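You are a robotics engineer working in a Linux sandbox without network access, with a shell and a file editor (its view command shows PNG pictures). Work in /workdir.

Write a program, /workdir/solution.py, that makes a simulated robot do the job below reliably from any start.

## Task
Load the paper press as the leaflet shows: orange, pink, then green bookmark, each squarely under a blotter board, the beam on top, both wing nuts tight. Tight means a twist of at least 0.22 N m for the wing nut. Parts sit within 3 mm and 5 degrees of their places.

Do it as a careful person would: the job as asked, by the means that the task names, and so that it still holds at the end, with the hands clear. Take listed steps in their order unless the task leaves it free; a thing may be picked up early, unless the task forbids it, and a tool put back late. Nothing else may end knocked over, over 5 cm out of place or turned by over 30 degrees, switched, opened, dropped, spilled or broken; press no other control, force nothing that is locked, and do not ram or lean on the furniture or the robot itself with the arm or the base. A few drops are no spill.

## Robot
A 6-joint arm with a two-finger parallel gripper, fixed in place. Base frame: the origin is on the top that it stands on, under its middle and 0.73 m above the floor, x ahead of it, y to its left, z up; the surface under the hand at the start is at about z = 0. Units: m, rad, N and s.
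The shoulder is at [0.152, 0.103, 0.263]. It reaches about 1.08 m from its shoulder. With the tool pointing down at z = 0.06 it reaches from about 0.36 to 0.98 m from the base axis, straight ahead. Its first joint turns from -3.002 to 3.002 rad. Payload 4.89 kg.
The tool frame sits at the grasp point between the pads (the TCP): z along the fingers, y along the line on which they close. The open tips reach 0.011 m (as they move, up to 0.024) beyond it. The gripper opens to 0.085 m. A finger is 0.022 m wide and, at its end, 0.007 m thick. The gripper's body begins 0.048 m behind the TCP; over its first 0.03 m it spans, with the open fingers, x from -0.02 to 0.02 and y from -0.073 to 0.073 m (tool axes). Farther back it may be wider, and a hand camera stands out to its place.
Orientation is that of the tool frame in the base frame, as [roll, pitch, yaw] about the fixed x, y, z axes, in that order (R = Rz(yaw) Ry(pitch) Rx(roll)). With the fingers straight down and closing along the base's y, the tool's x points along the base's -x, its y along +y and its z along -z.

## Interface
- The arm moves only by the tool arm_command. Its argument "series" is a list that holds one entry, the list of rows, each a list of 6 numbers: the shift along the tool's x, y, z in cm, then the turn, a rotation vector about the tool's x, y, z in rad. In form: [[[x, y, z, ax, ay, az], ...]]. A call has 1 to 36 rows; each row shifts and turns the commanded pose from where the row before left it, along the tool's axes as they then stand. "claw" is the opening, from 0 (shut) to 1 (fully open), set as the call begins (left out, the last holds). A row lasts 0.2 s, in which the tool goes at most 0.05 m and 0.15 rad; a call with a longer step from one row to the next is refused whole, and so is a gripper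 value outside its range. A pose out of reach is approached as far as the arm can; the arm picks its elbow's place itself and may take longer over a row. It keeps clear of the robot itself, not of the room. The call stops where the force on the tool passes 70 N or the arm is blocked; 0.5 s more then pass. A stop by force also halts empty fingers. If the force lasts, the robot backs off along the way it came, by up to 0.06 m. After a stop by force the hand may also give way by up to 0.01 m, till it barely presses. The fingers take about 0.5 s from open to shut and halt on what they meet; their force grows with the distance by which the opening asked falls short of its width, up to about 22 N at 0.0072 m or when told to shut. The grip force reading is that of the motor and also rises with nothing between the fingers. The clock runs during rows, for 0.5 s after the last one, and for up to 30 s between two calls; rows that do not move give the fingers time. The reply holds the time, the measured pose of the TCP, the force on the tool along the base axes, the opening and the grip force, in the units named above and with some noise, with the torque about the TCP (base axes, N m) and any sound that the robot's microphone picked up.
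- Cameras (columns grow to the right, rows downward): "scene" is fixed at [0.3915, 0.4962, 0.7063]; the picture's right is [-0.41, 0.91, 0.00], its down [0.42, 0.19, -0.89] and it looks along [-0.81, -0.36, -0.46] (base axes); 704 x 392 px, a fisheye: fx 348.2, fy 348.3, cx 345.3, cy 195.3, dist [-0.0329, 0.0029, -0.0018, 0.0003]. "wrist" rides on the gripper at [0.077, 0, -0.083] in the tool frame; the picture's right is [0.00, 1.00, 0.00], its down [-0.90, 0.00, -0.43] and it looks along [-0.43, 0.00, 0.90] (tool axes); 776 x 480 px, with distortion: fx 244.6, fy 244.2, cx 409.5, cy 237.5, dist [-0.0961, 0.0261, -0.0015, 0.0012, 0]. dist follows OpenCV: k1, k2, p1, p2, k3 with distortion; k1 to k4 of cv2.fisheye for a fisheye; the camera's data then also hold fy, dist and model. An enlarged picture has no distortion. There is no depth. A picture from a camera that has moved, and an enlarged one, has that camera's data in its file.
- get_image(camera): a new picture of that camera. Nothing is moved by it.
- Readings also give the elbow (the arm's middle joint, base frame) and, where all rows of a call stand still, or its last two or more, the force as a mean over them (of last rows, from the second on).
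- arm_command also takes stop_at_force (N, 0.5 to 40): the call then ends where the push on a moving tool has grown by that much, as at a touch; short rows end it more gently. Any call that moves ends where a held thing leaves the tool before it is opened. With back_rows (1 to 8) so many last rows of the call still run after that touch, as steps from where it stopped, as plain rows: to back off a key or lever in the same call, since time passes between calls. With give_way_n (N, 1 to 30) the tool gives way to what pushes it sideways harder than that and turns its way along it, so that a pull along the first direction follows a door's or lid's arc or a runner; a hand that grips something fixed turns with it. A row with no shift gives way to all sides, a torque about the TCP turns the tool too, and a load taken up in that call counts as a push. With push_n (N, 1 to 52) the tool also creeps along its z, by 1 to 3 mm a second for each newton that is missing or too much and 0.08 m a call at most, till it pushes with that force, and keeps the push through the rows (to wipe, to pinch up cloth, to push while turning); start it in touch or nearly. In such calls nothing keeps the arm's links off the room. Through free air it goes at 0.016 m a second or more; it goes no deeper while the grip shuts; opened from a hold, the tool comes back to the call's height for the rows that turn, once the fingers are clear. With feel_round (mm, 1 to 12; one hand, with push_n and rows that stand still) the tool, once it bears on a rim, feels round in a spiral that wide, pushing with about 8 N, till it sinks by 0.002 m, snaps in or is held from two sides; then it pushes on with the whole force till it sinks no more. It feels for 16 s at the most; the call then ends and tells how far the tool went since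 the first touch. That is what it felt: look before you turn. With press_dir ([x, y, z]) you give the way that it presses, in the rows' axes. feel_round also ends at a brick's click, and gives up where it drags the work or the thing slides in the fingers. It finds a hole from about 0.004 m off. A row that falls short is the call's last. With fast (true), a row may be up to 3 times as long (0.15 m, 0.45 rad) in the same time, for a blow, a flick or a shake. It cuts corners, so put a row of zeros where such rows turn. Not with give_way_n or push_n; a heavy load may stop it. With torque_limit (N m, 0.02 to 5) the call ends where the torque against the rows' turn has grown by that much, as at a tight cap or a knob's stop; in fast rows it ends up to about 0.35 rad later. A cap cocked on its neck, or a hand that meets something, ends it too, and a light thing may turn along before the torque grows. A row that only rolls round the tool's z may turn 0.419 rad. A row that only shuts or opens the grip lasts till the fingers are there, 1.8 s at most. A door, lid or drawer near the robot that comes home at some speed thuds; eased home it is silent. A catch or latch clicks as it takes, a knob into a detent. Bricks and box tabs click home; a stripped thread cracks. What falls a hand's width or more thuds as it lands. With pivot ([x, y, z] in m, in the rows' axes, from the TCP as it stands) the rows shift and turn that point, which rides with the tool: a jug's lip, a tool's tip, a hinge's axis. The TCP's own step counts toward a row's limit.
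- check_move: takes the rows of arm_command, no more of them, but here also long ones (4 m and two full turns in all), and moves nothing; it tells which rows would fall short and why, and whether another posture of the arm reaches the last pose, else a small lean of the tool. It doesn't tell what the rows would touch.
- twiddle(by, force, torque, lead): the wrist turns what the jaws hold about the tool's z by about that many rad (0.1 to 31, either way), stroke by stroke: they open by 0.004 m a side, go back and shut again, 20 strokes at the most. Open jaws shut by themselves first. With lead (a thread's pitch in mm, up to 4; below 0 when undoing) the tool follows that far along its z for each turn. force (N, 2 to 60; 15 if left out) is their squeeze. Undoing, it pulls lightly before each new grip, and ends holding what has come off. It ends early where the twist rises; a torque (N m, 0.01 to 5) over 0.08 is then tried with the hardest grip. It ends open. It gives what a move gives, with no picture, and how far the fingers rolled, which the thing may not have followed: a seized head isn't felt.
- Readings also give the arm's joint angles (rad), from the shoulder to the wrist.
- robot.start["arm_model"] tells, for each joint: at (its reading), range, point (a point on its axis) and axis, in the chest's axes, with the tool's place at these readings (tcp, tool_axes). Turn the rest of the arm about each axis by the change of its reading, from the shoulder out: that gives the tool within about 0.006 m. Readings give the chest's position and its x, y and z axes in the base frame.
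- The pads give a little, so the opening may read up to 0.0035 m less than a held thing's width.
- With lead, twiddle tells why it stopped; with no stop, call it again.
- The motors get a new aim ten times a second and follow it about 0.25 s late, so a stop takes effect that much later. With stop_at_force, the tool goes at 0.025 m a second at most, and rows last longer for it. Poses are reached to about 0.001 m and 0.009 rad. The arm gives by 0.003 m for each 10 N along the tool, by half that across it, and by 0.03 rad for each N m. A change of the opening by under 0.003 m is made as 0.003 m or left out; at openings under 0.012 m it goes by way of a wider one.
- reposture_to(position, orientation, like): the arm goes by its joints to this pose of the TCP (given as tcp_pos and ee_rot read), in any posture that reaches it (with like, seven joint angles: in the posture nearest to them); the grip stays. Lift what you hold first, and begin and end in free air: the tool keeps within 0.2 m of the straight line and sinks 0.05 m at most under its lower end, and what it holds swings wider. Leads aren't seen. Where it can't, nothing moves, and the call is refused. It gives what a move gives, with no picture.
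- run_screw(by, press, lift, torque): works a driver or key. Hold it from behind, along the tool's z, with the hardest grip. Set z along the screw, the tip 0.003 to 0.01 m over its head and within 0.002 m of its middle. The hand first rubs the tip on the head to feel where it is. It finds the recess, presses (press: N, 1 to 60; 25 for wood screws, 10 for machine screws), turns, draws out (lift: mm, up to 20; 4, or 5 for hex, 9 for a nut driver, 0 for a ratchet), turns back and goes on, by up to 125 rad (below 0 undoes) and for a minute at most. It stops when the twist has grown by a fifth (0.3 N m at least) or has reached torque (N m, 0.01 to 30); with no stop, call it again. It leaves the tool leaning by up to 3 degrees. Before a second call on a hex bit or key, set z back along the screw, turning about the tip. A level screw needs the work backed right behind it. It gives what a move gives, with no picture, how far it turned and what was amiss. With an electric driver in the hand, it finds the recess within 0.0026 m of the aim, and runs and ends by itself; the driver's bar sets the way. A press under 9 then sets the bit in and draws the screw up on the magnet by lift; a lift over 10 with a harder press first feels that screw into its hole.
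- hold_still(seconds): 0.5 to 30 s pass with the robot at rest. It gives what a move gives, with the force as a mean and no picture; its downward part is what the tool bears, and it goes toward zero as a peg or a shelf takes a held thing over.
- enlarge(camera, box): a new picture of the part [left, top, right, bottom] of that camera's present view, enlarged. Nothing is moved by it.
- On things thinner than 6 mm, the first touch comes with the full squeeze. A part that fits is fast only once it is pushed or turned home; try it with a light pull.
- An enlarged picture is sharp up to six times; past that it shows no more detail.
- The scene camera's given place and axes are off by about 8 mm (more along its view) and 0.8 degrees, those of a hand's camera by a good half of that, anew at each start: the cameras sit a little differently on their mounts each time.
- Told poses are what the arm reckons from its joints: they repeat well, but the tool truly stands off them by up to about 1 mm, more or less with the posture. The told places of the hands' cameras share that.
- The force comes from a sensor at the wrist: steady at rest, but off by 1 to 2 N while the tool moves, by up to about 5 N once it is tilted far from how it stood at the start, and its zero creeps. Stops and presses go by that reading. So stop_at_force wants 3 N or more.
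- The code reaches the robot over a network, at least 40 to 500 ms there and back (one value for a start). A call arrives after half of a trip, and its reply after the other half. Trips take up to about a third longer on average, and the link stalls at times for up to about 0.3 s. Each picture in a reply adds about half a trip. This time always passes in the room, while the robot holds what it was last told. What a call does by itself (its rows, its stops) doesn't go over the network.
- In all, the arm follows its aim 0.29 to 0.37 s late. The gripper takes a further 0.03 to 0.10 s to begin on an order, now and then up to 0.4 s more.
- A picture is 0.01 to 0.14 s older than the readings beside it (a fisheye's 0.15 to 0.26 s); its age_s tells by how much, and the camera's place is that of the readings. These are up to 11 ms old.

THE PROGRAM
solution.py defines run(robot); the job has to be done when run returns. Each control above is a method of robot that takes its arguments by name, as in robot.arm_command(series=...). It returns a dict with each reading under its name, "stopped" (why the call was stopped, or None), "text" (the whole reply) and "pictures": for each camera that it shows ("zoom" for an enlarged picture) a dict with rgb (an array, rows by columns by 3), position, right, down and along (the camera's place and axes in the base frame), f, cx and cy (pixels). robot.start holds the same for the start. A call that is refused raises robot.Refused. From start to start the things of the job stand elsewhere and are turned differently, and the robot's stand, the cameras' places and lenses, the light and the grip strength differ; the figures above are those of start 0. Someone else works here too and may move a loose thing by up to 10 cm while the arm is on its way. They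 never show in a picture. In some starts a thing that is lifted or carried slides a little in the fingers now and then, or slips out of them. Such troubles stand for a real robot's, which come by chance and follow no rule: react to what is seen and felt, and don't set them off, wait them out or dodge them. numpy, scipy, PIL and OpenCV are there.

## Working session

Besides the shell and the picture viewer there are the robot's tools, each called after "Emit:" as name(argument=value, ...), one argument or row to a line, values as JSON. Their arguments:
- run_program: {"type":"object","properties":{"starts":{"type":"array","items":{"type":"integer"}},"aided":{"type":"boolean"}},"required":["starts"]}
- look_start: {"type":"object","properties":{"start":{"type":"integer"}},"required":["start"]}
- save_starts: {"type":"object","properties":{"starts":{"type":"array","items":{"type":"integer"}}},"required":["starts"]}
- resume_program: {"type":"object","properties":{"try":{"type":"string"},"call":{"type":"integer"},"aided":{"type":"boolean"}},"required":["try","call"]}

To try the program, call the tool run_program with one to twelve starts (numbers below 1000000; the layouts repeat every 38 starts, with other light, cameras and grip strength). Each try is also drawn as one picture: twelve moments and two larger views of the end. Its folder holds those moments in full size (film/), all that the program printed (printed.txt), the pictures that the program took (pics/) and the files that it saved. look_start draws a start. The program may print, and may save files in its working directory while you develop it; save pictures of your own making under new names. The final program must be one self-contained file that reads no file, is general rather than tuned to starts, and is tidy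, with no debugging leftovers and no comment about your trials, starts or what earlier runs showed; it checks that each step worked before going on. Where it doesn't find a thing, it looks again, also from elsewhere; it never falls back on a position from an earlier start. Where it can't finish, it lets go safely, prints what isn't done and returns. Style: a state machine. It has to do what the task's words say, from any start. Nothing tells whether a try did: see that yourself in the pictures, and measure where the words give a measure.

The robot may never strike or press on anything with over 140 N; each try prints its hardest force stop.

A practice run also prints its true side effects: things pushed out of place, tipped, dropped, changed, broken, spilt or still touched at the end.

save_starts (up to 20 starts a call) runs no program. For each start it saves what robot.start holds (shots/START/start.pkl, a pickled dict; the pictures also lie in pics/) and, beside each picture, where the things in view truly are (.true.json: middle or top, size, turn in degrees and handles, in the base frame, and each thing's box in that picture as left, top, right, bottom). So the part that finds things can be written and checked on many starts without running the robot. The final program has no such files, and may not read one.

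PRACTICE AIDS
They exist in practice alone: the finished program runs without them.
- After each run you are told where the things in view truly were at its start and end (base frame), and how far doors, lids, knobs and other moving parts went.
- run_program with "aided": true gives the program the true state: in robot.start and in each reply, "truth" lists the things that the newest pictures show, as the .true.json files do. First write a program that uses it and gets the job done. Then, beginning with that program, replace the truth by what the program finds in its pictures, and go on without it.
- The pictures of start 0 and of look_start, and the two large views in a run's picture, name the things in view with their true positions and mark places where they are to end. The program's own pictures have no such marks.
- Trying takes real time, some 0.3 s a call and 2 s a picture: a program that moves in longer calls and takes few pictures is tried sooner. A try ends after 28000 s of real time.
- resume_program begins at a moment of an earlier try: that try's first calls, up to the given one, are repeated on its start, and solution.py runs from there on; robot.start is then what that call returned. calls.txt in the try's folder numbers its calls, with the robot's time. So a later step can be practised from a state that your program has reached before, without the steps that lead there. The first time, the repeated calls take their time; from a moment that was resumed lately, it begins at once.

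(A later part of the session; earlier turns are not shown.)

```bash
cd /workdir && sed -n 430,860p src/60_job.py
```

```text
        middle, side = self.part[:3, 3], self.side_of(self.part)
        way, lane = 0.035 * side * self.press[:3, 1], self.in_lane(side, middle[2])[:3, 3]
        if self.on_table:
            points = apply(self.part, box_surface(*part_box(self.kind), 0.01))
            boxes = self.press_boxes() + self.rests + [nut_box(place) for place in self.brass]
            way = max(0.035 * rays_at(np.arange(16) * np.pi / 8), key=lambda way: (
                min(clearance(points + way, boxes), 0.025) - 0.1 * np.linalg.norm(middle + way - lane)))
        self.shove(flat_pose(middle + way, yaw_of(self.part)), middle, 0)
        self.bad_grips = []
        return self.find_part

    def topple_part(self):
        """Pushes aslant at one end of a leaning part, so that it slides down and lies flat.  The ends take turns."""
        arm, part = self.arm, same_way_round(self.part, (self.press - self.part)[:3, 3] * (-1) ** self.topples)
        self.topples += 1
        along, downhill = unit(part[:3, 0] * (1, 1, 0)), unit(part[:3, 2] * (1, 1, 0))
        place = apply(part, (-SIZE[self.kind][0] / 2, 0, 0)) - 0.02 * along + 0.006 * downhill
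        place[2] = max(place[2] - 0.03, 0.001)
        if self.put_fingertips(place, yaw_of(part) + np.pi / 2, 0):
            arm.move(shifted(arm.tool, 0.002 * Z))
        arm.feel(shifted(arm.tool, 0.012 * along), 6)
        arm.feel(shifted(arm.tool, 0.04 * along + 0.03 * downhill), 6)
        arm.move(shifted(arm.tool, 0.002 * Z - 0.012 * along), shifted(arm.tool, 0.04 * Z - 0.012 * along))
        middle = part[:3, 3] + 0.04 * along + 0.02 * downhill
        self.lead = flat_pose((*middle[:2], SIZE[self.kind][2]), yaw_of(self.part))
        self.bad_grips = []
        return self.find_part

    def draw_press(self):
        """Frees a part that has fallen between the press and the beam rest: draws the press aside
        by its studs, then sweeps over the gap to lay down what stands on edge there."""
        arm, aside = self.arm, 0.028 * self.press[:3, 1]
        self.press_drawn, self.overviews = True, []
        for stud in STUDS:
            grip = self.press @ pose(stud + (finger_reach(0) - 0.018) * Z, pointing_down(0))
            arm.come_to(grip, 0.05, 0.024)
            if not arm.feel(grip, 4):
                arm.grip(0)
                arm.feel(shifted(grip, aside), 15)
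                arm.grip(0.05)
            arm.rise(0.03)
        self.press = shifted(self.press, 0.85 * aside)
        self.check_press()
        sweep = self.press @ pose((0, -0.05, finger_reach(0) + 0.004), pointing_down(0))
        arm.come_to(sweep, 0, 0.035)
        if not arm.feel(sweep, 3.5):
            arm.feel(shifted(sweep, -2 * aside), 6)
        arm.rise(0.04)
        self.lead = self.in_lane(-1, SIZE[self.kind][2])
        return self.find_part

    def side_of(self, frame):
        """1 for the open side of the press, -1 for a place alongside it on the beam's side."""
        along, across, _ = apply(inverse(self.press), frame[:3, 3])
        return -1 if across < -0.03 and abs(along) < 0.18 else 1

    def way_clear(self, frames):
        """Whether the held part and the hand miss the press on a way through these poses of the part."""
        points = np.vstack([box_surface(*part_box(self.kind), 0.006),
                            apply(inverse(self.arm.held), hand_points(round(self.arm.opening, 3)))])
        return all(clearance(apply(nudged(a, t * change_between(a, b)), points), self.press_boxes()) > 0.005
                   for a, b in zip(frames, frames[1:]) for t in np.linspace(0, 1, 15))

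    def carry(self, goal):
        """Takes the held part to a pose: round the press and low, so that a slip does no harm; else over it."""
        arm, start = self.arm, self.arm.load
        ends = [apply(inverse(self.press), frame[:3, 3]) for frame in (start, goal)]
        past_stud = STUD_X + 0.012 + SIZE[self.kind][0] / 2
        corner = (np.clip(max(ends[0][0], ends[1][0], key=abs), -past_stud, past_stud),
                  max(ends[0][1], ends[1][1], key=lambda across: across * self.side_of(start)))
        low = max(self.seat(self.layers + 1, CARRY_LIFT)[2, 3], start[2, 3])
        high = self.press[2, 3] + STUD_TOP + 0.012 + SIZE[self.kind][2] + 0.12 * np.sin(tilt_of(start))
        for height, corners in ((low, [self.press @ pose((*corner, 0))]), (max(high, low), [])):
            frames = [shifted(frame, Z * (height - frame[2, 3])) for frame in (start, *corners, goal)]
            way = [arm.within_reach(frame @ inverse(arm.held)) for frame in frames]
            if self.way_clear([tool @ arm.held for tool in way]) and arm.reaches(*way):
                break
        if not corners:
            arm.lift(height - start[2, 3])
        arm.move(*way, goal @ inverse(arm.held))

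    def in_lane(self, side, height):
        """The place on that side of the press for a part whose top is that high."""
        place = self.press @ pose((0, LANE[side], 0))
        return shifted(place, Z * (height - place[2, 3]))

    def carry_part(self):
        self.carry(self.in_lane(self.side_of(self.part), self.seat(self.layers + 1, CARRY_LIFT)[2, 3]))
        if not self.reviewed and not self.press_is_unchanged():
            self.reviewed = True
            raise Setback("the press is not as it was left")
        self.measure_held()
        return self.lay_part

    def seated_tool(self, lift=0.0, offset=(0, 0, 0)):
        """The tool's pose with the held part that far over its seat."""
        return shifted(self.seat(self.layers + 1, lift), offset) @ inverse(self.arm.held)

    def align(self, lift, offset=(0, 0, 0), *by_way_of):
        """Brings the held part that far over its seat, and again if it sits otherwise in the fingers."""
        for _ in range(3):
            self.arm.move(*by_way_of, self.seated_tool(lift, offset), tolerance=0.0006)
            by_way_of = ()
            if self.measure_held() < 0.0007:
                return

    def thread_part(self):
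        """Gets the holes of the held part over the studs."""
        arm, over_studs = self.arm, STUD_TOP - stack_height(self.layers)
        for offset in PROBES:
            above = self.seated_tool(over_studs + 0.012)
            self.align(over_studs + 0.004, offset, shifted(arm.tool, Z * max(above[2, 3] - arm.tool[2, 3], 0)), above)
            entered = self.seated_tool(over_studs - 0.006, offset)
            if any(not arm.feel(entered, force, 0.002) for force in (3.5, 4.5)) and self.measure_held() < 0.002:
                return
        raise Setback(f"the {NAMES[self.kind]} caught on a stud")

    def lay_part(self):
        arm, kind = self.arm, self.kind
        if kind in BOOKMARKS:
            self.align(0.008, (0, 0, 0), self.seated_tool(CARRY_LIFT))
        else:
            self.thread_part()
        seated = self.seated_tool()
        for force in (4, 5, 6, 8):
            arm.feel(shifted(seated, -0.002 * Z), force)
            if arm.tool[2, 3] - seated[2, 3] < (0.006 if kind in BOOKMARKS else 0.002):
                break
            if kind not in BOOKMARKS:
                arm.wiggle()
        arm.let_go(SIZE[kind][1] + 0.014)
        return self.check_layer

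    def check_layer(self):
        self.reviewed = False
        view = self.check_press()
        if not self.is_seated(view, self.layers + 1, 0.002 if self.kind in BOOKMARKS else 0.003, not self.dropped):
            self.lead = likeliest_place(view, self.kind, self.seat(self.layers + 1))
            raise Setback(f"the {NAMES[self.kind]} does not lie in its place")
        return self.count_layer

    def count_layer(self):
        self.layers += 1
        self.lead, self.bad_grips, self.topples = None, [], 0
        return self.choose

    def put_back(self):
        """Sets the held part down where it came from, or beside the press if it came from on top of it."""
        arm, place = self.arm, self.origin @ self.arm.held
        if place[2, 3] > 0.03 or tilt_of(place) > 0.15:
            place = self.in_lane(1, SIZE[self.kind][2])
        if apart(arm.load, place) > 0.01:
            self.carry(shifted(place, 0.02 * Z))
        arm.feel(shifted(place, -0.002 * Z) @ inverse(arm.held), 4)
        arm.let_go(SIZE[self.kind][1] + 0.014)
        self.lead = place
        return self.review_stack

    def review_stack(self):
        """With nothing else on the press, makes sure that the last layer is still in its place."""
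        view = self.check_press()
        if self.layers and not self.is_seated(view, self.layers, 0.0025):
            self.layers -= 1
            self.lead, self.reviewed = likeliest_place(view, self.kind, self.seat(self.layers + 1)), False
        return self.choose

    # ---- states for the nuts

    def find_nut(self):
        leads = [] if self.lead is None else [self.lead]
        self.lead = None
        known = [apply(nut, NUT_MIDDLE) for nut in leads + self.standing] + self.brass
        seen = (place for index in range(len(LOOKOUTS)) for place in self.brass_seen(index))
        tried = []
        for place in filter(self.is_wanted, itertools.chain(known, seen)):
            if any(np.linalg.norm(place - other) < 0.015 for other in tried):
                continue
            tried.append(place)
            self.nut = self.inspect_nut(place)
            self.forget_nut(place)
            if self.nut is None:
                continue
            self.forget_nut(apply(self.nut, NUT_MIDDLE))
            self.brass.append(apply(self.nut, NUT_MIDDLE))
            if self.stacked or not is_upright(self.nut) or self.floor_at(self.nut[:3, 3]):
                return self.take_nut
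            self.standing.append(self.nut)
            return self.choose
        raise Setback("a wing nut was not found")

    def take_nut(self):
        arm = self.arm
        grips = nut_grips(self.nut, self.obstacles(self.nut)) if len(self.bad_grips) < GRIP_TRIES["nut"] else ()
        self.grip = grip = arm.first_in_reach((g for g in grips if self.is_untried(g.tool)), lambda g: g.tool)
        self.lead, self.putting_down = self.nut, False
        if grip is None:
            return self.drag_nut
        self.bad_grips.append(grip.tool)
        arm.come_to(grip.tool, grip.opening, 0.022)
        if arm.feel(shifted(grip.tool, -0.003 * Z * grip.grazes), 4) and not arm.is_at(grip.tool, 0.003):
            raise Setback("the fingers came down on something at a wing nut")
        if grip.grazes:     # the fingertips swing down as they shut
            arm.command([(0, 0, finger_reach(grip.opening) - finger_reach(grip.span), 0, 0, 0)])
        arm.grip(grip.span - 0.005 if grip.by_tips else 0.008)
        if not arm.holds or (grip.by_tips and abs(arm.opening - grip.span + 0.0005) > 0.0025):
            raise Setback("the fingers did not get a wing nut")
        arm.held = inverse(arm.tool) @ self.nut
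        self.forget_nut(apply(self.nut, NUT_MIDDLE))
        if arm.feel(arm.tool @ pose((0, 0, -0.02)), 5 + max(arm.force[2], 0), 0.005):
            arm.let_go(grip.opening)
            raise Setback("a wing nut is caught and cannot be lifted")
        self.bad_grips.pop()
        self.lead = None
        ready = self.stacked and grip.fits_stud
        arm.rise(0.02, opening=0 if ready else None)
        return self.start_nut if ready else self.park_nut

    def drag_nut(self):
        """Draws a nut that cannot be gripped where it lies into more room."""
        arm, self.bad_grips = self.arm, []
        drag = arm.first_in_reach(nut_drags(self.nut, self.obstacles(self.nut)), lambda drag: drag[0])
        if drag is None:
            raise Setback("there is no room to get at a wing nut")
        tool, end = drag
        arm.come_to(tool, 0, 0.02)
        if not arm.feel(tool @ pose((0, 0, 0.005)), 3.5):
            raise Setback("the fingertips did not meet a wing nut")
        arm.draw(shifted(arm.tool, (end - tool)[:3, 3]))
        self.forget_nut(apply(self.nut, NUT_MIDDLE))
        self.lead = shifted(self.nut, (end - tool)[:3, 3])
        return self.find_nut

    def parking_poses(self):
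        """Tool poses that set the held nut down in the open, upright or ready to be stood up."""
        if self.grip.stands_it:
            turns = [pointing_down(np.pi / 2 + aside, self.grip.parking_lean) for aside in (0, 0.35, -0.35, 0.7, -0.7)]
        else:
            wings = self.nut[:3, 1 if self.grip.upright else 2]
            turns = [turn(Z * (heading - np.arctan2(wings[1], wings[0]))) @ self.grip.tool[:3, :3]
                     for heading in (np.pi / 2, np.pi, 0)]
        for axes, place in itertools.product(turns, PARKING):
            nut = pose(rotation=axes) @ self.arm.held
            tool = pose((*place - apply(nut, NUT_MIDDLE)[:2], -apply(nut, NUT_POINTS)[:, 2].min()), axes)
            others = [nut_box(other) for other in self.brass]
            if (abs(self.arm.roll_at(tool)) < 2.9 and clearance([(*place, 0)], others) > 0.045
                    and clearance(apply(tool, hand_points(0.06)), others + self.rests + self.press_boxes()) > 0.008):
                yield tool

    def park_nut(self):
        arm = self.arm
        for tool in self.parking_poses():
            way = arm.upright_over(arm.tool), arm.upright_over(tool), shifted(tool, 0.05 * Z), shifted(tool, 0.012 * Z)
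            if arm.reaches(*way, tool):
                break
        else:
            raise Setback("there is no room to set a wing nut down")
        arm.travel(way[0], step=0.035)
        arm.move(*way[1:], step=0.025)
        arm.feel(shifted(tool, -0.004 * Z), 3.5, 0.002)
        self.lead = arm.load
        self.brass.append(apply(self.lead, NUT_MIDDLE))
        arm.let_go(arm.opening + 0.016)
        arm.rise(0.05)
        self.overviews = []
        return self.check_nuts if self.stacked and self.putting_down else self.find_nut

    def measure_held_nut(self):
        """Finds how the nut sits in the fingers; tells whether it hangs straight enough for a stud."""
        view = self.arm.zoom(apply(self.arm.load, box_corners((-0.028, -0.015, -0.003), (0.028, 0.015, 0.025))))
        view.hidden[:] = 0
        guess = view.tool @ self.arm.held
        close = NutView(view, apply(guess, NUT_MIDDLE))
        fit = fit_nut([close], [guess], (0.003, 0.003, 0, 0.2, 0, 0.02)) if close.valid else None
        if fit is None:
            return False
        slide = apply(fit.frame, NUT_MIDDLE) - apply(guess, NUT_MIDDLE)
        self.arm.held = inverse(view.tool) @ shifted(guess, slide)
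        return np.linalg.norm(slide) < 0.003 and tilt_of(fit.frame) < 0.08

    def start_nut(self):
        """Sets the held nut on the free stud and works it down to where the thread begins."""
        arm, stud = self.arm, apply(self.press, STUDS[self.stud])
        axes = pointing_down(yaw_of(self.press) + 1.0)
        for offset in PROBES[1:]:
            arm.travel(pose(stud + 0.012 * Z - axes @ arm.held[:3, 3], axes), step=0.03)
            if not self.measure_held_nut():
                raise Setback("the wing nut hangs askew in the fingers")
            on_top = pose(stud + offset - axes @ arm.held[:3, 3], axes)
            arm.move(shifted(on_top, 0.003 * Z), step=0.01, tolerance=0.0006)
            if not arm.feel(shifted(on_top, -(LEAD_IN + 0.004) * Z), 4, 0.002):
                arm.lift(0.02, 4)
                raise Setback("the wing nut did not meet its stud")
            for _ in range(5):
                if on_top[2, 3] - arm.tool[2, 3] > LEAD_IN - 0.002:
                    yaw = yaw_of(inverse(self.press) @ arm.load)
                    self.threaded[self.stud], arm.held = flat_pose(STUDS[self.stud] - LEAD_IN * Z, yaw), None
                    return self.screw_down
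                if not arm.roll_by(0.6, 0.1, push_n=5, torque_limit=0.15):
                    break
            arm.lift(0.012, 4)
        raise Setback("the wing nut did not go onto its stud")

    def reach_round(self, index, quarter):
        """Brings the open fingers round a nut on its stud, with the wrist wound back.  They close
        along the wings (quarter 1) or across them (quarter 0)."""
        arm, nut = self.arm, self.press @ self.threaded[index]
        grips = [nut @ pose(Z * NUT_GRIP_HEIGHT, pointing_down((quarter + half) * np.pi / 2)) for half in (0, 2)]
        grip = min(grips, key=lambda grip: (arm.roll_at(grip) + ROLL_LIMIT) % (2 * np.pi))
        arm.grip(NUT_SPAN + 0.011)
        if apart(arm.tool, grip) < 0.006 and arm.tool[2, 3] < grip[2, 3] + 0.004:
            arm.roll_by(arm.roll_at(grip) - arm.roll)
            arm.move(grip, tolerance=0.001)
            return
        arm.move(shifted(arm.tool, Z * max(grip[2, 3] + 0.035 - arm.tool[2, 3], 0)), shifted(grip, 0.035 * Z))
        arm.move(shifted(grip, 0.018 * Z), tolerance=0.001)
        if arm.feel(grip):
            raise Setback("the fingers came down on a wing nut")

    def turn_nut(self, index, most, step, play=0.0, **options):
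        """Turns the hand, and with it the nut, by up to an angle; tells whether the twist stopped it."""
        arm, before = self.arm, self.arm.roll
        arm.roll_by(min(most, ROLL_LIMIT - before), step, **options)
        if arm.stopped and "torque" not in arm.stopped:
            raise Setback(arm.stopped.split(";")[0])
        turned = arm.roll - before - play
        self.threaded[index] = self.threaded[index] @ flat_pose(-Z * PITCH * turned / (2 * np.pi), -turned)
        return bool(arm.stopped)

    def screw_down(self):
        """Gives a nut half a turn, and so on until it is about down on the beam."""
        arm, index = self.arm, self.stud
        self.reach_round(index, 1)
        free = arm.force
        arm.grip(0)
        if not arm.holds or abs(arm.opening - NUT_SPAN) > 0.0025:
            raise Setback("the fingers did not get the wing nut on its stud")
        options = {"push_n": 4} if self.threaded[index][2, 3] > STUD_TOP - LEAD_IN - 0.001 else {}
        resisted = self.turn_nut(index, np.pi, 0.3, torque_limit=0.25, **options)
        self.press = shifted(self.press, 0.00007 * (arm.force - free) * (1, 1, 0))     # the stud pulls toward its axis
        return self.screw_down if self.stud == index and not resisted else self.check_nuts

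    def leave_nut(self):
        self.arm.grip(NUT_SPAN + 0.014)
        self.arm.rise(0.04)

    def check_nuts(self):
        """Looks whether the nuts are on their studs, how far down they are and how they are turned."""
        self.leave_nut()
        self.threaded = [self.nut_on_stud(index) for index in range(len(STUDS))]
        before, any_seen = self.press, any(nut is not None for nut in self.threaded)
        self.check_press(any_seen)
        if not any_seen and apart(before, self.press) > 0.002:
            return self.check_nuts
        for nut in self.threaded:
            if nut is None or gap_under(nut) > 0.0012:
                self.tight = 0
            else:
                nut[2, 3] = stack_height(len(STACK))
        return self.choose

    def tighten(self):
        """Pushes the wings round with the half-open fingers, which takes no friction."""
        index, torque = TIGHTENING[self.tight]
        self.reach_round(index, 0)
        self.arm.grip(FORK_OPENING)
        if self.arm.opening > FORK_OPENING + 0.003:
            raise Setback("the fingers did not get round the wing nut on its stud")
        if self.turn_nut(index, np.pi + FORK_PLAY, 0.06, FORK_PLAY, torque_limit=torque):
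            self.tight += 1
        elif gap_under(self.threaded[index]) < -0.003:
            raise Setback("a wing nut does not get tight")
        return self.tighten if self.tight < len(TIGHTENING) else self.check_nuts

    # ---- ending, and setbacks

    def finish(self):
        self.arm.visit(self.press @ pose((0, 0.05, 0.22), pointing_down(0)))
        print("The press is loaded and both wing nuts are tight.")

    def release(self):
        """Lowers what the hand holds until it rests, lets go and rises."""
        arm = self.arm
        carrying, arm.held = arm.held is not None, None
        if carrying:
            arm.feel(shifted(arm.tool, -Z * (arm.tool[2, 3] - 0.015)), 4)
        arm.grip(min(max(arm.opening, 0.04) + 0.012, FULL_OPENING))
        arm.go(shifted(arm.tool, 0.04 * Z), step=0.02)

    def recover(self):
        """Gets the hand free after a setback, and names the state that looks at what has happened."""
        arm = self.arm
        self.overviews = []
        if arm.held is not None and not self.putting_down:
            self.putting_down = True
            return self.put_back if self.nut is None else self.park_nut
        lost, arm.lost = arm.lost if arm.held is None else arm.load, None
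        self.release()
        if lost is not None:
            height = self.floor_at(lost[:3, 3]) + (0.012 if self.nut is None else 0)
            self.lead, self.dropped = flat_pose((*lost[:2, 3], height), yaw_of(lost)), True
            if self.nut is None and apart(lost, self.press) < 0.02:
                return self.check_layer
        return self.check_nuts if self.stacked else self.choose

    def give_up(self):
        undone = [f"lay the {NAMES[kind]}" for kind in STACK[self.layers:]]
        undone += ["put a wing nut on its stud" for nut in self.threaded if nut is None]
        print("Not done:", ", ".join(undone + ["tighten the wing nuts"]))
        with contextlib.suppress(Setback, self.arm.robot.Refused):
            self.release()


def run(robot):
    job = Job(robot)
    state, best = job.choose, job.progress
    while state:
        try:
            state = state()
        except (Setback, robot.Refused, ValueError) as setback:
            print("Setback:", setback)
            state = job.recover
        job.idle = 0 if job.progress > best else job.idle + 1
        best = max(best, job.progress)
        if job.idle > PATIENCE and state:
            state, job.idle = job.give_up, 0
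```

```bash
cd /workdir && cat dev/trace.py dev/x_drop2.py dev/x_stop.py dev/lib.py dev/st.py dev/lg.sh dev/sum.py build.py dev/sub.py
```

```text
# ---- dev tracing (not part of the final program)
import pickle as _pk, time as _t, traceback as _tb
_LOG=open('log.txt','w'); _SHOTS=[]
np.set_printoptions(precision=2,suppress=True,linewidth=200)
def _log(*a): print(*a,file=_LOG,flush=True)
def _fr(f): return '(%.1f %.1f %.1f|%.1f %.1f %.1f)'%(*(f[:3,3]*1e3),*np.degrees(rotvec_of(f[:3,:3] if f[2,2]>-.2 else f[:3,:3]@np.diag([1.,-1,-1]))))
def _sh(v):
    if isinstance(v,np.ndarray) and v.shape==(4,4): return _fr(v)
    if isinstance(v,(float,np.floating)): return '%.4f'%v
    if isinstance(v,(list,tuple)): return '['+' '.join(_sh(x) for x in v[:6])+']'
    if isinstance(v,Fit): return 'Fit%s s%.2f seen%.2f %s'%(_fr(v.frame),v.score,v.seen,v.sides)
    if isinstance(v,np.ndarray) and v.shape==(3,): return str(np.round(v*1e3))
    if callable(v): return getattr(v,'__name__','fn')
    return str(v)[:60] if isinstance(v,(str,int,bool,np.ndarray,np.bool_,type(None))) else type(v).__name__
_note=Arm.note; _N=[0,0.]
def _note2(s,r):
    _note(s,r); _N[1]=r['time_s']
    extra=[l for l in r['text'].split('\n') if l.split(':')[0] not in ('time_s','tcp_pos','ee_rot','ft_force','wrist_torque','gripper_width','grip_force','joint angles','elbow','chest position','chest axes',"joints allow a turn about the tool's z of")]
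    _log('      #%d t%.1f %s w%.1f g%.1f F%s Tz%.3f q6 %.2f %s'%(_N[0],r['time_s'],_fr(s.tool),s.opening*1e3,s.squeeze,s.force,s.torque[2],s.roll,' / '.join(extra)))
Arm.note=_note2
_vo=Arm.view_of
def _vo2(s,r):
    v=_vo(s,r); p=r['pictures'].get('zoom') or r['pictures']['wrist']; v.index=len(_SHOTS)
    _SHOTS.append(dict(pic={**p,'rgb':cv2.imencode('.png',np.asarray(p['rgb']))[1]},tool=s.tool.copy(),w=s.opening,mount=s.camera.mount.copy(),cast=s.camera.cast.copy(),offset=s.camera.offset.copy(),truth=r.get('truth'),call=_N[0]))
    _log('      #%d picture %d'%(_N[0],v.index)); return v
Arm.view_of=_vo2
def _wrap(owner,name):
    f=getattr(owner,name) if not isinstance(owner,dict) else owner[name]
    def g(*a,**k):
        if not isinstance(owner,dict) and name not in _QUIET: _log('>',name,*[_sh(x) for x in a[1:]])
        t0=_t.process_time()
        try: r=f(*a,**k)
        except Setback as e: _log('  !',name,'SETBACK',e); raise
        except Exception: _log(_tb.format_exc()); raise
        x=''
        if name=='measure_held': x=_fr(a[0].arm.held)
        if name=='take_nut' and a[0].grip is not None: g_=a[0].grip; x='tips %s stands %s span %.4f %s'%(g_.by_tips,g_.stands_it,g_.span,_fr(g_.tool))
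        if name=='turn_nut': x=_fr(a[0].threaded[a[1]])
        if name=='check_press': x=_fr(a[0].press)
        _log('  <',name,_sh(r),x,'(%.1fs)'%(_t.process_time()-t0)); return r
    g.__name__=name
    if isinstance(owner,dict): owner[name]=g
    else: setattr(owner,name,g)
_QUIET=('way_clear','measure_held','check_press','press_is_unchanged','is_seated','is_outlined','brass_seen')
for _n,_f in list(vars(Job).items()):
    if callable(_f) and not _n.startswith('_') and _n not in ('seat','press_points','sightings','is_loose','grips_for','hover','overview','obstacles','stud','over_stud','press_boxes','fit_press','is_untried','is_wanted','choose','parking_poses','let_go','side_of','floor_at','forget_nut','brass_in','nut_views','in_lane','seated_tool','takes_two'): _wrap(Job,_n)
for _n in ('find_parts','calibrate','find_nut','fit_nut','brass_spots'): _wrap(globals(),_n)
class _Count:
    def __init__(s,r): s._r=r; s.start=r.start; s.Refused=r.Refused
    def __getattr__(s,n):
        def f(**k): _N[0]+=1; return getattr(s._r,n)(**k)
        return f
def _freeze(o):
    if isinstance(o,(Job,Arm,Camera,View,NutGrip)):
        d={k:_freeze(v) for k,v in vars(o).items() if k not in ('robot','overviews','rgb','hidden') and not (k=='camera' and isinstance(o,View)) and not callable(v)}
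        return ('OBJ',type(o).__name__,d)
    return copy.deepcopy(o)
def _thaw(o):
    if isinstance(o,tuple) and len(o)==3 and isinstance(o[0],str) and o[0]=='OBJ':
        x=object.__new__(globals()[o[1]]); x.__dict__.update({k:_thaw(v) for k,v in o[2].items()}); return x
    return o
_STATES=[]; _RESUMES=globals().get('_RESUMES'); _RESUME=None; _JOB=[]
_init=Job.__init__
def _init2(s,robot):
    global _RESUME
    _JOB.append(s)
    if _RESUMES is None: return _init(s,robot)
    _st=robot.start; _p=np.array(_st['tcp_pos']) if 'tcp_pos' in _st else None
    if _p is None: _p=np.array(robot.hold_still(seconds=0.5)['tcp_pos'])
    _RESUME=min(_RESUMES,key=lambda S:np.linalg.norm(_thaw(S[2]).arm.tool[:3,3]-_p))
    class _NoArm:
        def __init__(s,r): pass
    A=globals()['Arm']; globals()['Arm']=_NoArm; _init(s,robot); globals()['Arm']=A
    s.__dict__.update(_thaw(_RESUME[2]).__dict__); a=s.arm; a.robot=robot; a.first_view.camera=a.camera; a.first_view.rgb=np.zeros((480,776,3)); _N[0]=_RESUME[0]
    first=getattr(s,_RESUME[1])
    def once():
        del s.choose; return first
    s.choose=once
Job.__init__=_init2
def _state(name):
    f=getattr(Job,name)
    def g(s):
        _STATES.append((_N[0],name,_freeze(s))); _log('== STATE',name,'at call',_N[0]); return f(s)
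    g.__name__=name; setattr(Job,name,g)
for _n in list(vars(Job)):
    if _n.split('_')[0] in ('find','take','lay','park','start','finish','recover','drag','carry_part','review','screw','tighten','put','slide','topple','draw','recount') and _n!='put_fingertips' or _n in ('check_layer','carry_part','check_nuts'): _state(_n)
_run=run
def run(robot):
    try: _run(_Count(robot))
    except Exception: _log(_tb.format_exc()); print(_tb.format_exc()[-500:])
    finally:
        _pk.dump(_SHOTS,open('shots.pkl','wb')); _pk.dump(_STATES,open('states.pkl','wb'))
def _reaches(s,*targets):
    t=s.robot.check_move(series=s.series(s.path(targets,0.2,0.4)))['text']; ok='fall short' not in t
    if not ok: _log('   unreachable',_fr(targets[-1]),t.replace('\n',' ')[:200])
    return ok
Arm.reaches=_reaches
# dev: let each flat part fall once early in its carry; stop when stacked
PATIENCE=60
_rng=[]; _dropped=set(); _armed=[]
_choose=Job.choose
def _choose2(s):
    if s.press is not None and s.stacked: print('STACKED'); return None
    return _choose(s)
_choose2.__name__='choose'; Job.choose=_choose2
_carry=Job.carry
def _carry2(s,goal):
    if not _rng: _rng.append(np.random.default_rng(int(abs(s.press[:3,3]).sum()*1e7)))
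    if s.layers not in _dropped: _armed.append(s); _dropped.add(s.layers)
    try: return _carry(s,goal)
    finally: _armed.clear()
Job.carry=_carry2
_cmd=Arm.command
def _cmd2(a,rows,opening=None,**o):
    if _armed and len(rows)>3 and 'stop_at_force' not in o:
        s=_armed.pop(); k=int(_rng[0].integers(1,max(2,int(.7*len(rows))+1))); f=_rng[0].uniform()
        _cmd(a,list(rows[:k])+[np.array(rows[k])*f])
        _log('DROP %d %s row %d/%d'%(s.layers,s.kind,k,len(rows)),_fr(a.load))
        return _cmd(a,[np.array(rows[k])*.3,STILL],a.opening+.012)
    return _cmd(a,rows,opening,**o)
Arm.command=_cmd2
# dev: stop once one more layer than at the start lies in the press
_choose_=Job.choose; _L0=[]
def _choose3(s):
    if not _L0: _L0.append(_thaw(_RESUME[2]).layers)
    if s.layers>_L0[0]: return None
    return _choose_(s)
_choose3.__name__='choose'; Job.choose=_choose3
PATIENCE=60
import sys,glob,pickle,time
sys.path.insert(0,'/workdir/dev')
for _f in sorted(glob.glob('/workdir/src/*.py')): exec(compile(open(_f).read(),_f,'exec'))
from mont import mont,pic
np.set_printoptions(precision=2,suppress=True,linewidth=170)
def mkview(r,cam): return View(pic(r),cam,pose(*r['tool']),r.get('w',.085))
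def draw(view,fits,scale=1):
    im=cv2.resize(np.clip(view.rgb,0,255).astype(np.uint8),None,fx=scale,fy=scale)
    for f in fits:
        for m in f.matches:
            if m.view is view:
                u=view.project(apply(f.frame,m.points));ag=m.agree(f.frame,0.5)
                for p,a,v in zip(u,ag,m.visible): cv2.circle(im,tuple(np.round((p+.5)*scale-.5).astype(int)),1,(0,255,0) if a else (255,0,0) if v else (0,0,255),-1)
    return im
def data():
    for f in sorted(glob.glob('/workdir/runs/012_*/shots.pkl')): yield int(f.split('start')[1].split('/')[0]),pickle.load(open(f,'rb'))
NAME={'press base':'base','blotter board':'board','press beam':'beam','beam rest':'beam rest','orange bookmark':'orange','pink bookmark':'pink','green bookmark':'green'}
def truth(T,kind):
    return [flat_pose([*t['centre'][:2],{'base':.03,'beam rest':.008}.get(kind,t['foot_top_z'][1])],np.radians(t['yaw'])) for t in T if NAME.get(t['name'])==kind]
def shots(run):
    """views of a traced run"""
    S=pickle.load(open(glob.glob(f'/workdir/runs/{run}')[0]+'/shots.pkl','rb')); out=[]
    for s in S:
        cam=Camera(); cam.mount,cam.cast,cam.offset=s['mount'],s['cast'],s.get('offset',np.zeros(3))
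        v=View({**s['pic'],'rgb':cv2.imdecode(s['pic']['rgb'],1)},cam,s['tool'],s['w']); v.truth=s['truth']; v.call=s['call']; v.w=s['w']; out.append(v)
    return out
def F6(x,y,z,a,b,c): return pose(np.array([x,y,z])/1e3,turn(np.radians([a,b,c])))
def view_from(s):
    cam=Camera(); cam.mount,cam.cast,cam.offset=s['mount'],s['cast'],s.get('offset',np.zeros(3))
    v=View({**s['pic'],'rgb':cv2.imdecode(s['pic']['rgb'],1)},cam,s['tool'],s['w']); v.truth=s['truth']; v.call=s['call']; v.w=s['w']; return v
exec(open('/workdir/dev/lib.py').read())
def thaw(o):
    if isinstance(o,tuple) and len(o)==3 and isinstance(o[0],str) and o[0]=='OBJ':
        x=object.__new__(globals()[o[1]]); x.__dict__.update({k:thaw(v) for k,v in o[2].items()}); return x
    return o
def state(run,call,name=None):
    S=[x for x in pickle.load(open(f'/workdir/runs/{run}/states.pkl','rb')) if x[0]==call and (name is None or x[1]==name)]
    return thaw(S[-1][2])
def fr(f): return '(%.1f %.1f %.1f|%.1f %.1f %.1f)'%(*(f[:3,3]*1e3),*np.degrees(rotvec_of(f[:3,:3] if f[2,2]>-.2 else f[:3,:3]@np.diag([1.,-1,-1]))))
#!/bin/bash
# lg.sh RUN from to [all] : log between two calls
awk -v a=$2 -v b=$3 -v all=$4 '{ if (match($0,/^ +#[0-9]+/)) { n=substr($0,RSTART,RLENGTH); gsub(/[ #]/,"",n); n+=0; isn=1 } else isn=0; if (n>=a && n<=b && (all!="" || !isn || $0 ~ /stopped|reach|heard|picture/)) print }' /workdir/runs/$1/log.txt | sed 's/the force on the tool changed by as much as was asked.*/FORCE/; s/; the commanded pose.*//; s/ mean force.*//; s/^ \+/ /' | cut -c1-200
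"""sum.py RUN : states and setbacks of each start of a run"""
import sys,glob,re
for d in sorted(glob.glob('/workdir/runs/%s_*'%sys.argv[1])):
    try: L=open(d+'/log.txt').read().split('\n')
    except: print(d,'no log'); continue
    out=[];last=None
    for i,l in enumerate(L):
        m=re.match(r'== STATE (\w+) at call (\d+)',l)
        if m:
            n=m[1]
            if n=='recover': out.append('\n   !! %s: %s ->'%(m[2],re.sub(r'.*SETBACK ','',L[i-1])[:70]))
            elif n!=last and (len(sys.argv)>2 or n.split('_')[0] in ('find','drag','park','review','finish','put','start','slide','topple','draw','recount')): out.append('%s:%s'%(n.replace('find_','f'),m[2]))
            last=n
        if l.startswith('DROP'): out.append('\n '+l)
        if 'heard' in l: out.append('[%s@%s]'%(re.search(r'heard: (\w+)',l)[1],l.split()[0]))
        if 'Traceback' in l: out.append('TRACEBACK')
    print(d.split('/')[-1],' '.join(out))
"""build.py [extra.py ...] [RUN:call[:state] ...] : solution.py = src/*.py (+ test drivers) (+ states to resume from)"""
import sys,glob,pickle,base64,zlib
s=''.join(open(f).read() for f in sorted(glob.glob('/workdir/src/*.py')))
R=[]
for a in sys.argv[1:]:
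    if ':' in a:
        run,call,*name=a.split(':'); S=[x for x in pickle.load(open(f'/workdir/runs/{run}/states.pkl','rb')) if x[0]==int(call) and (not name or x[1]==name[0])][-1]
        print('resume',S[:2]); R.append(S)
if R: s+='\nimport pickle,base64,zlib\n_RESUMES=pickle.loads(zlib.decompress(base64.b64decode(%r)))\n'%base64.b64encode(zlib.compress(pickle.dumps(R)))
for f in sys.argv[1:]:
    if ':' not in f: s+='\n\n'+open(f).read()
open('/workdir/solution.py','w').write(s)
compile(s,'solution.py','exec')
print(len(s.splitlines()),'lines')
def sub(p,*pairs):
    p='/workdir/'+p; s=open(p).read()
    for a,b in pairs:
        assert a in s,'MISSING: '+a
        s=s.replace(a,b)
    open(p,'w').write(s)
def between(p,a,b,new):
    """replace from marker a up to (not incl.) marker b"""
    p='/workdir/'+p; s=open(p).read(); i=s.index(a); j=s.index(b,i) if b else len(s)
    open(p,'w').write(s[:i]+new+s[j:])
```

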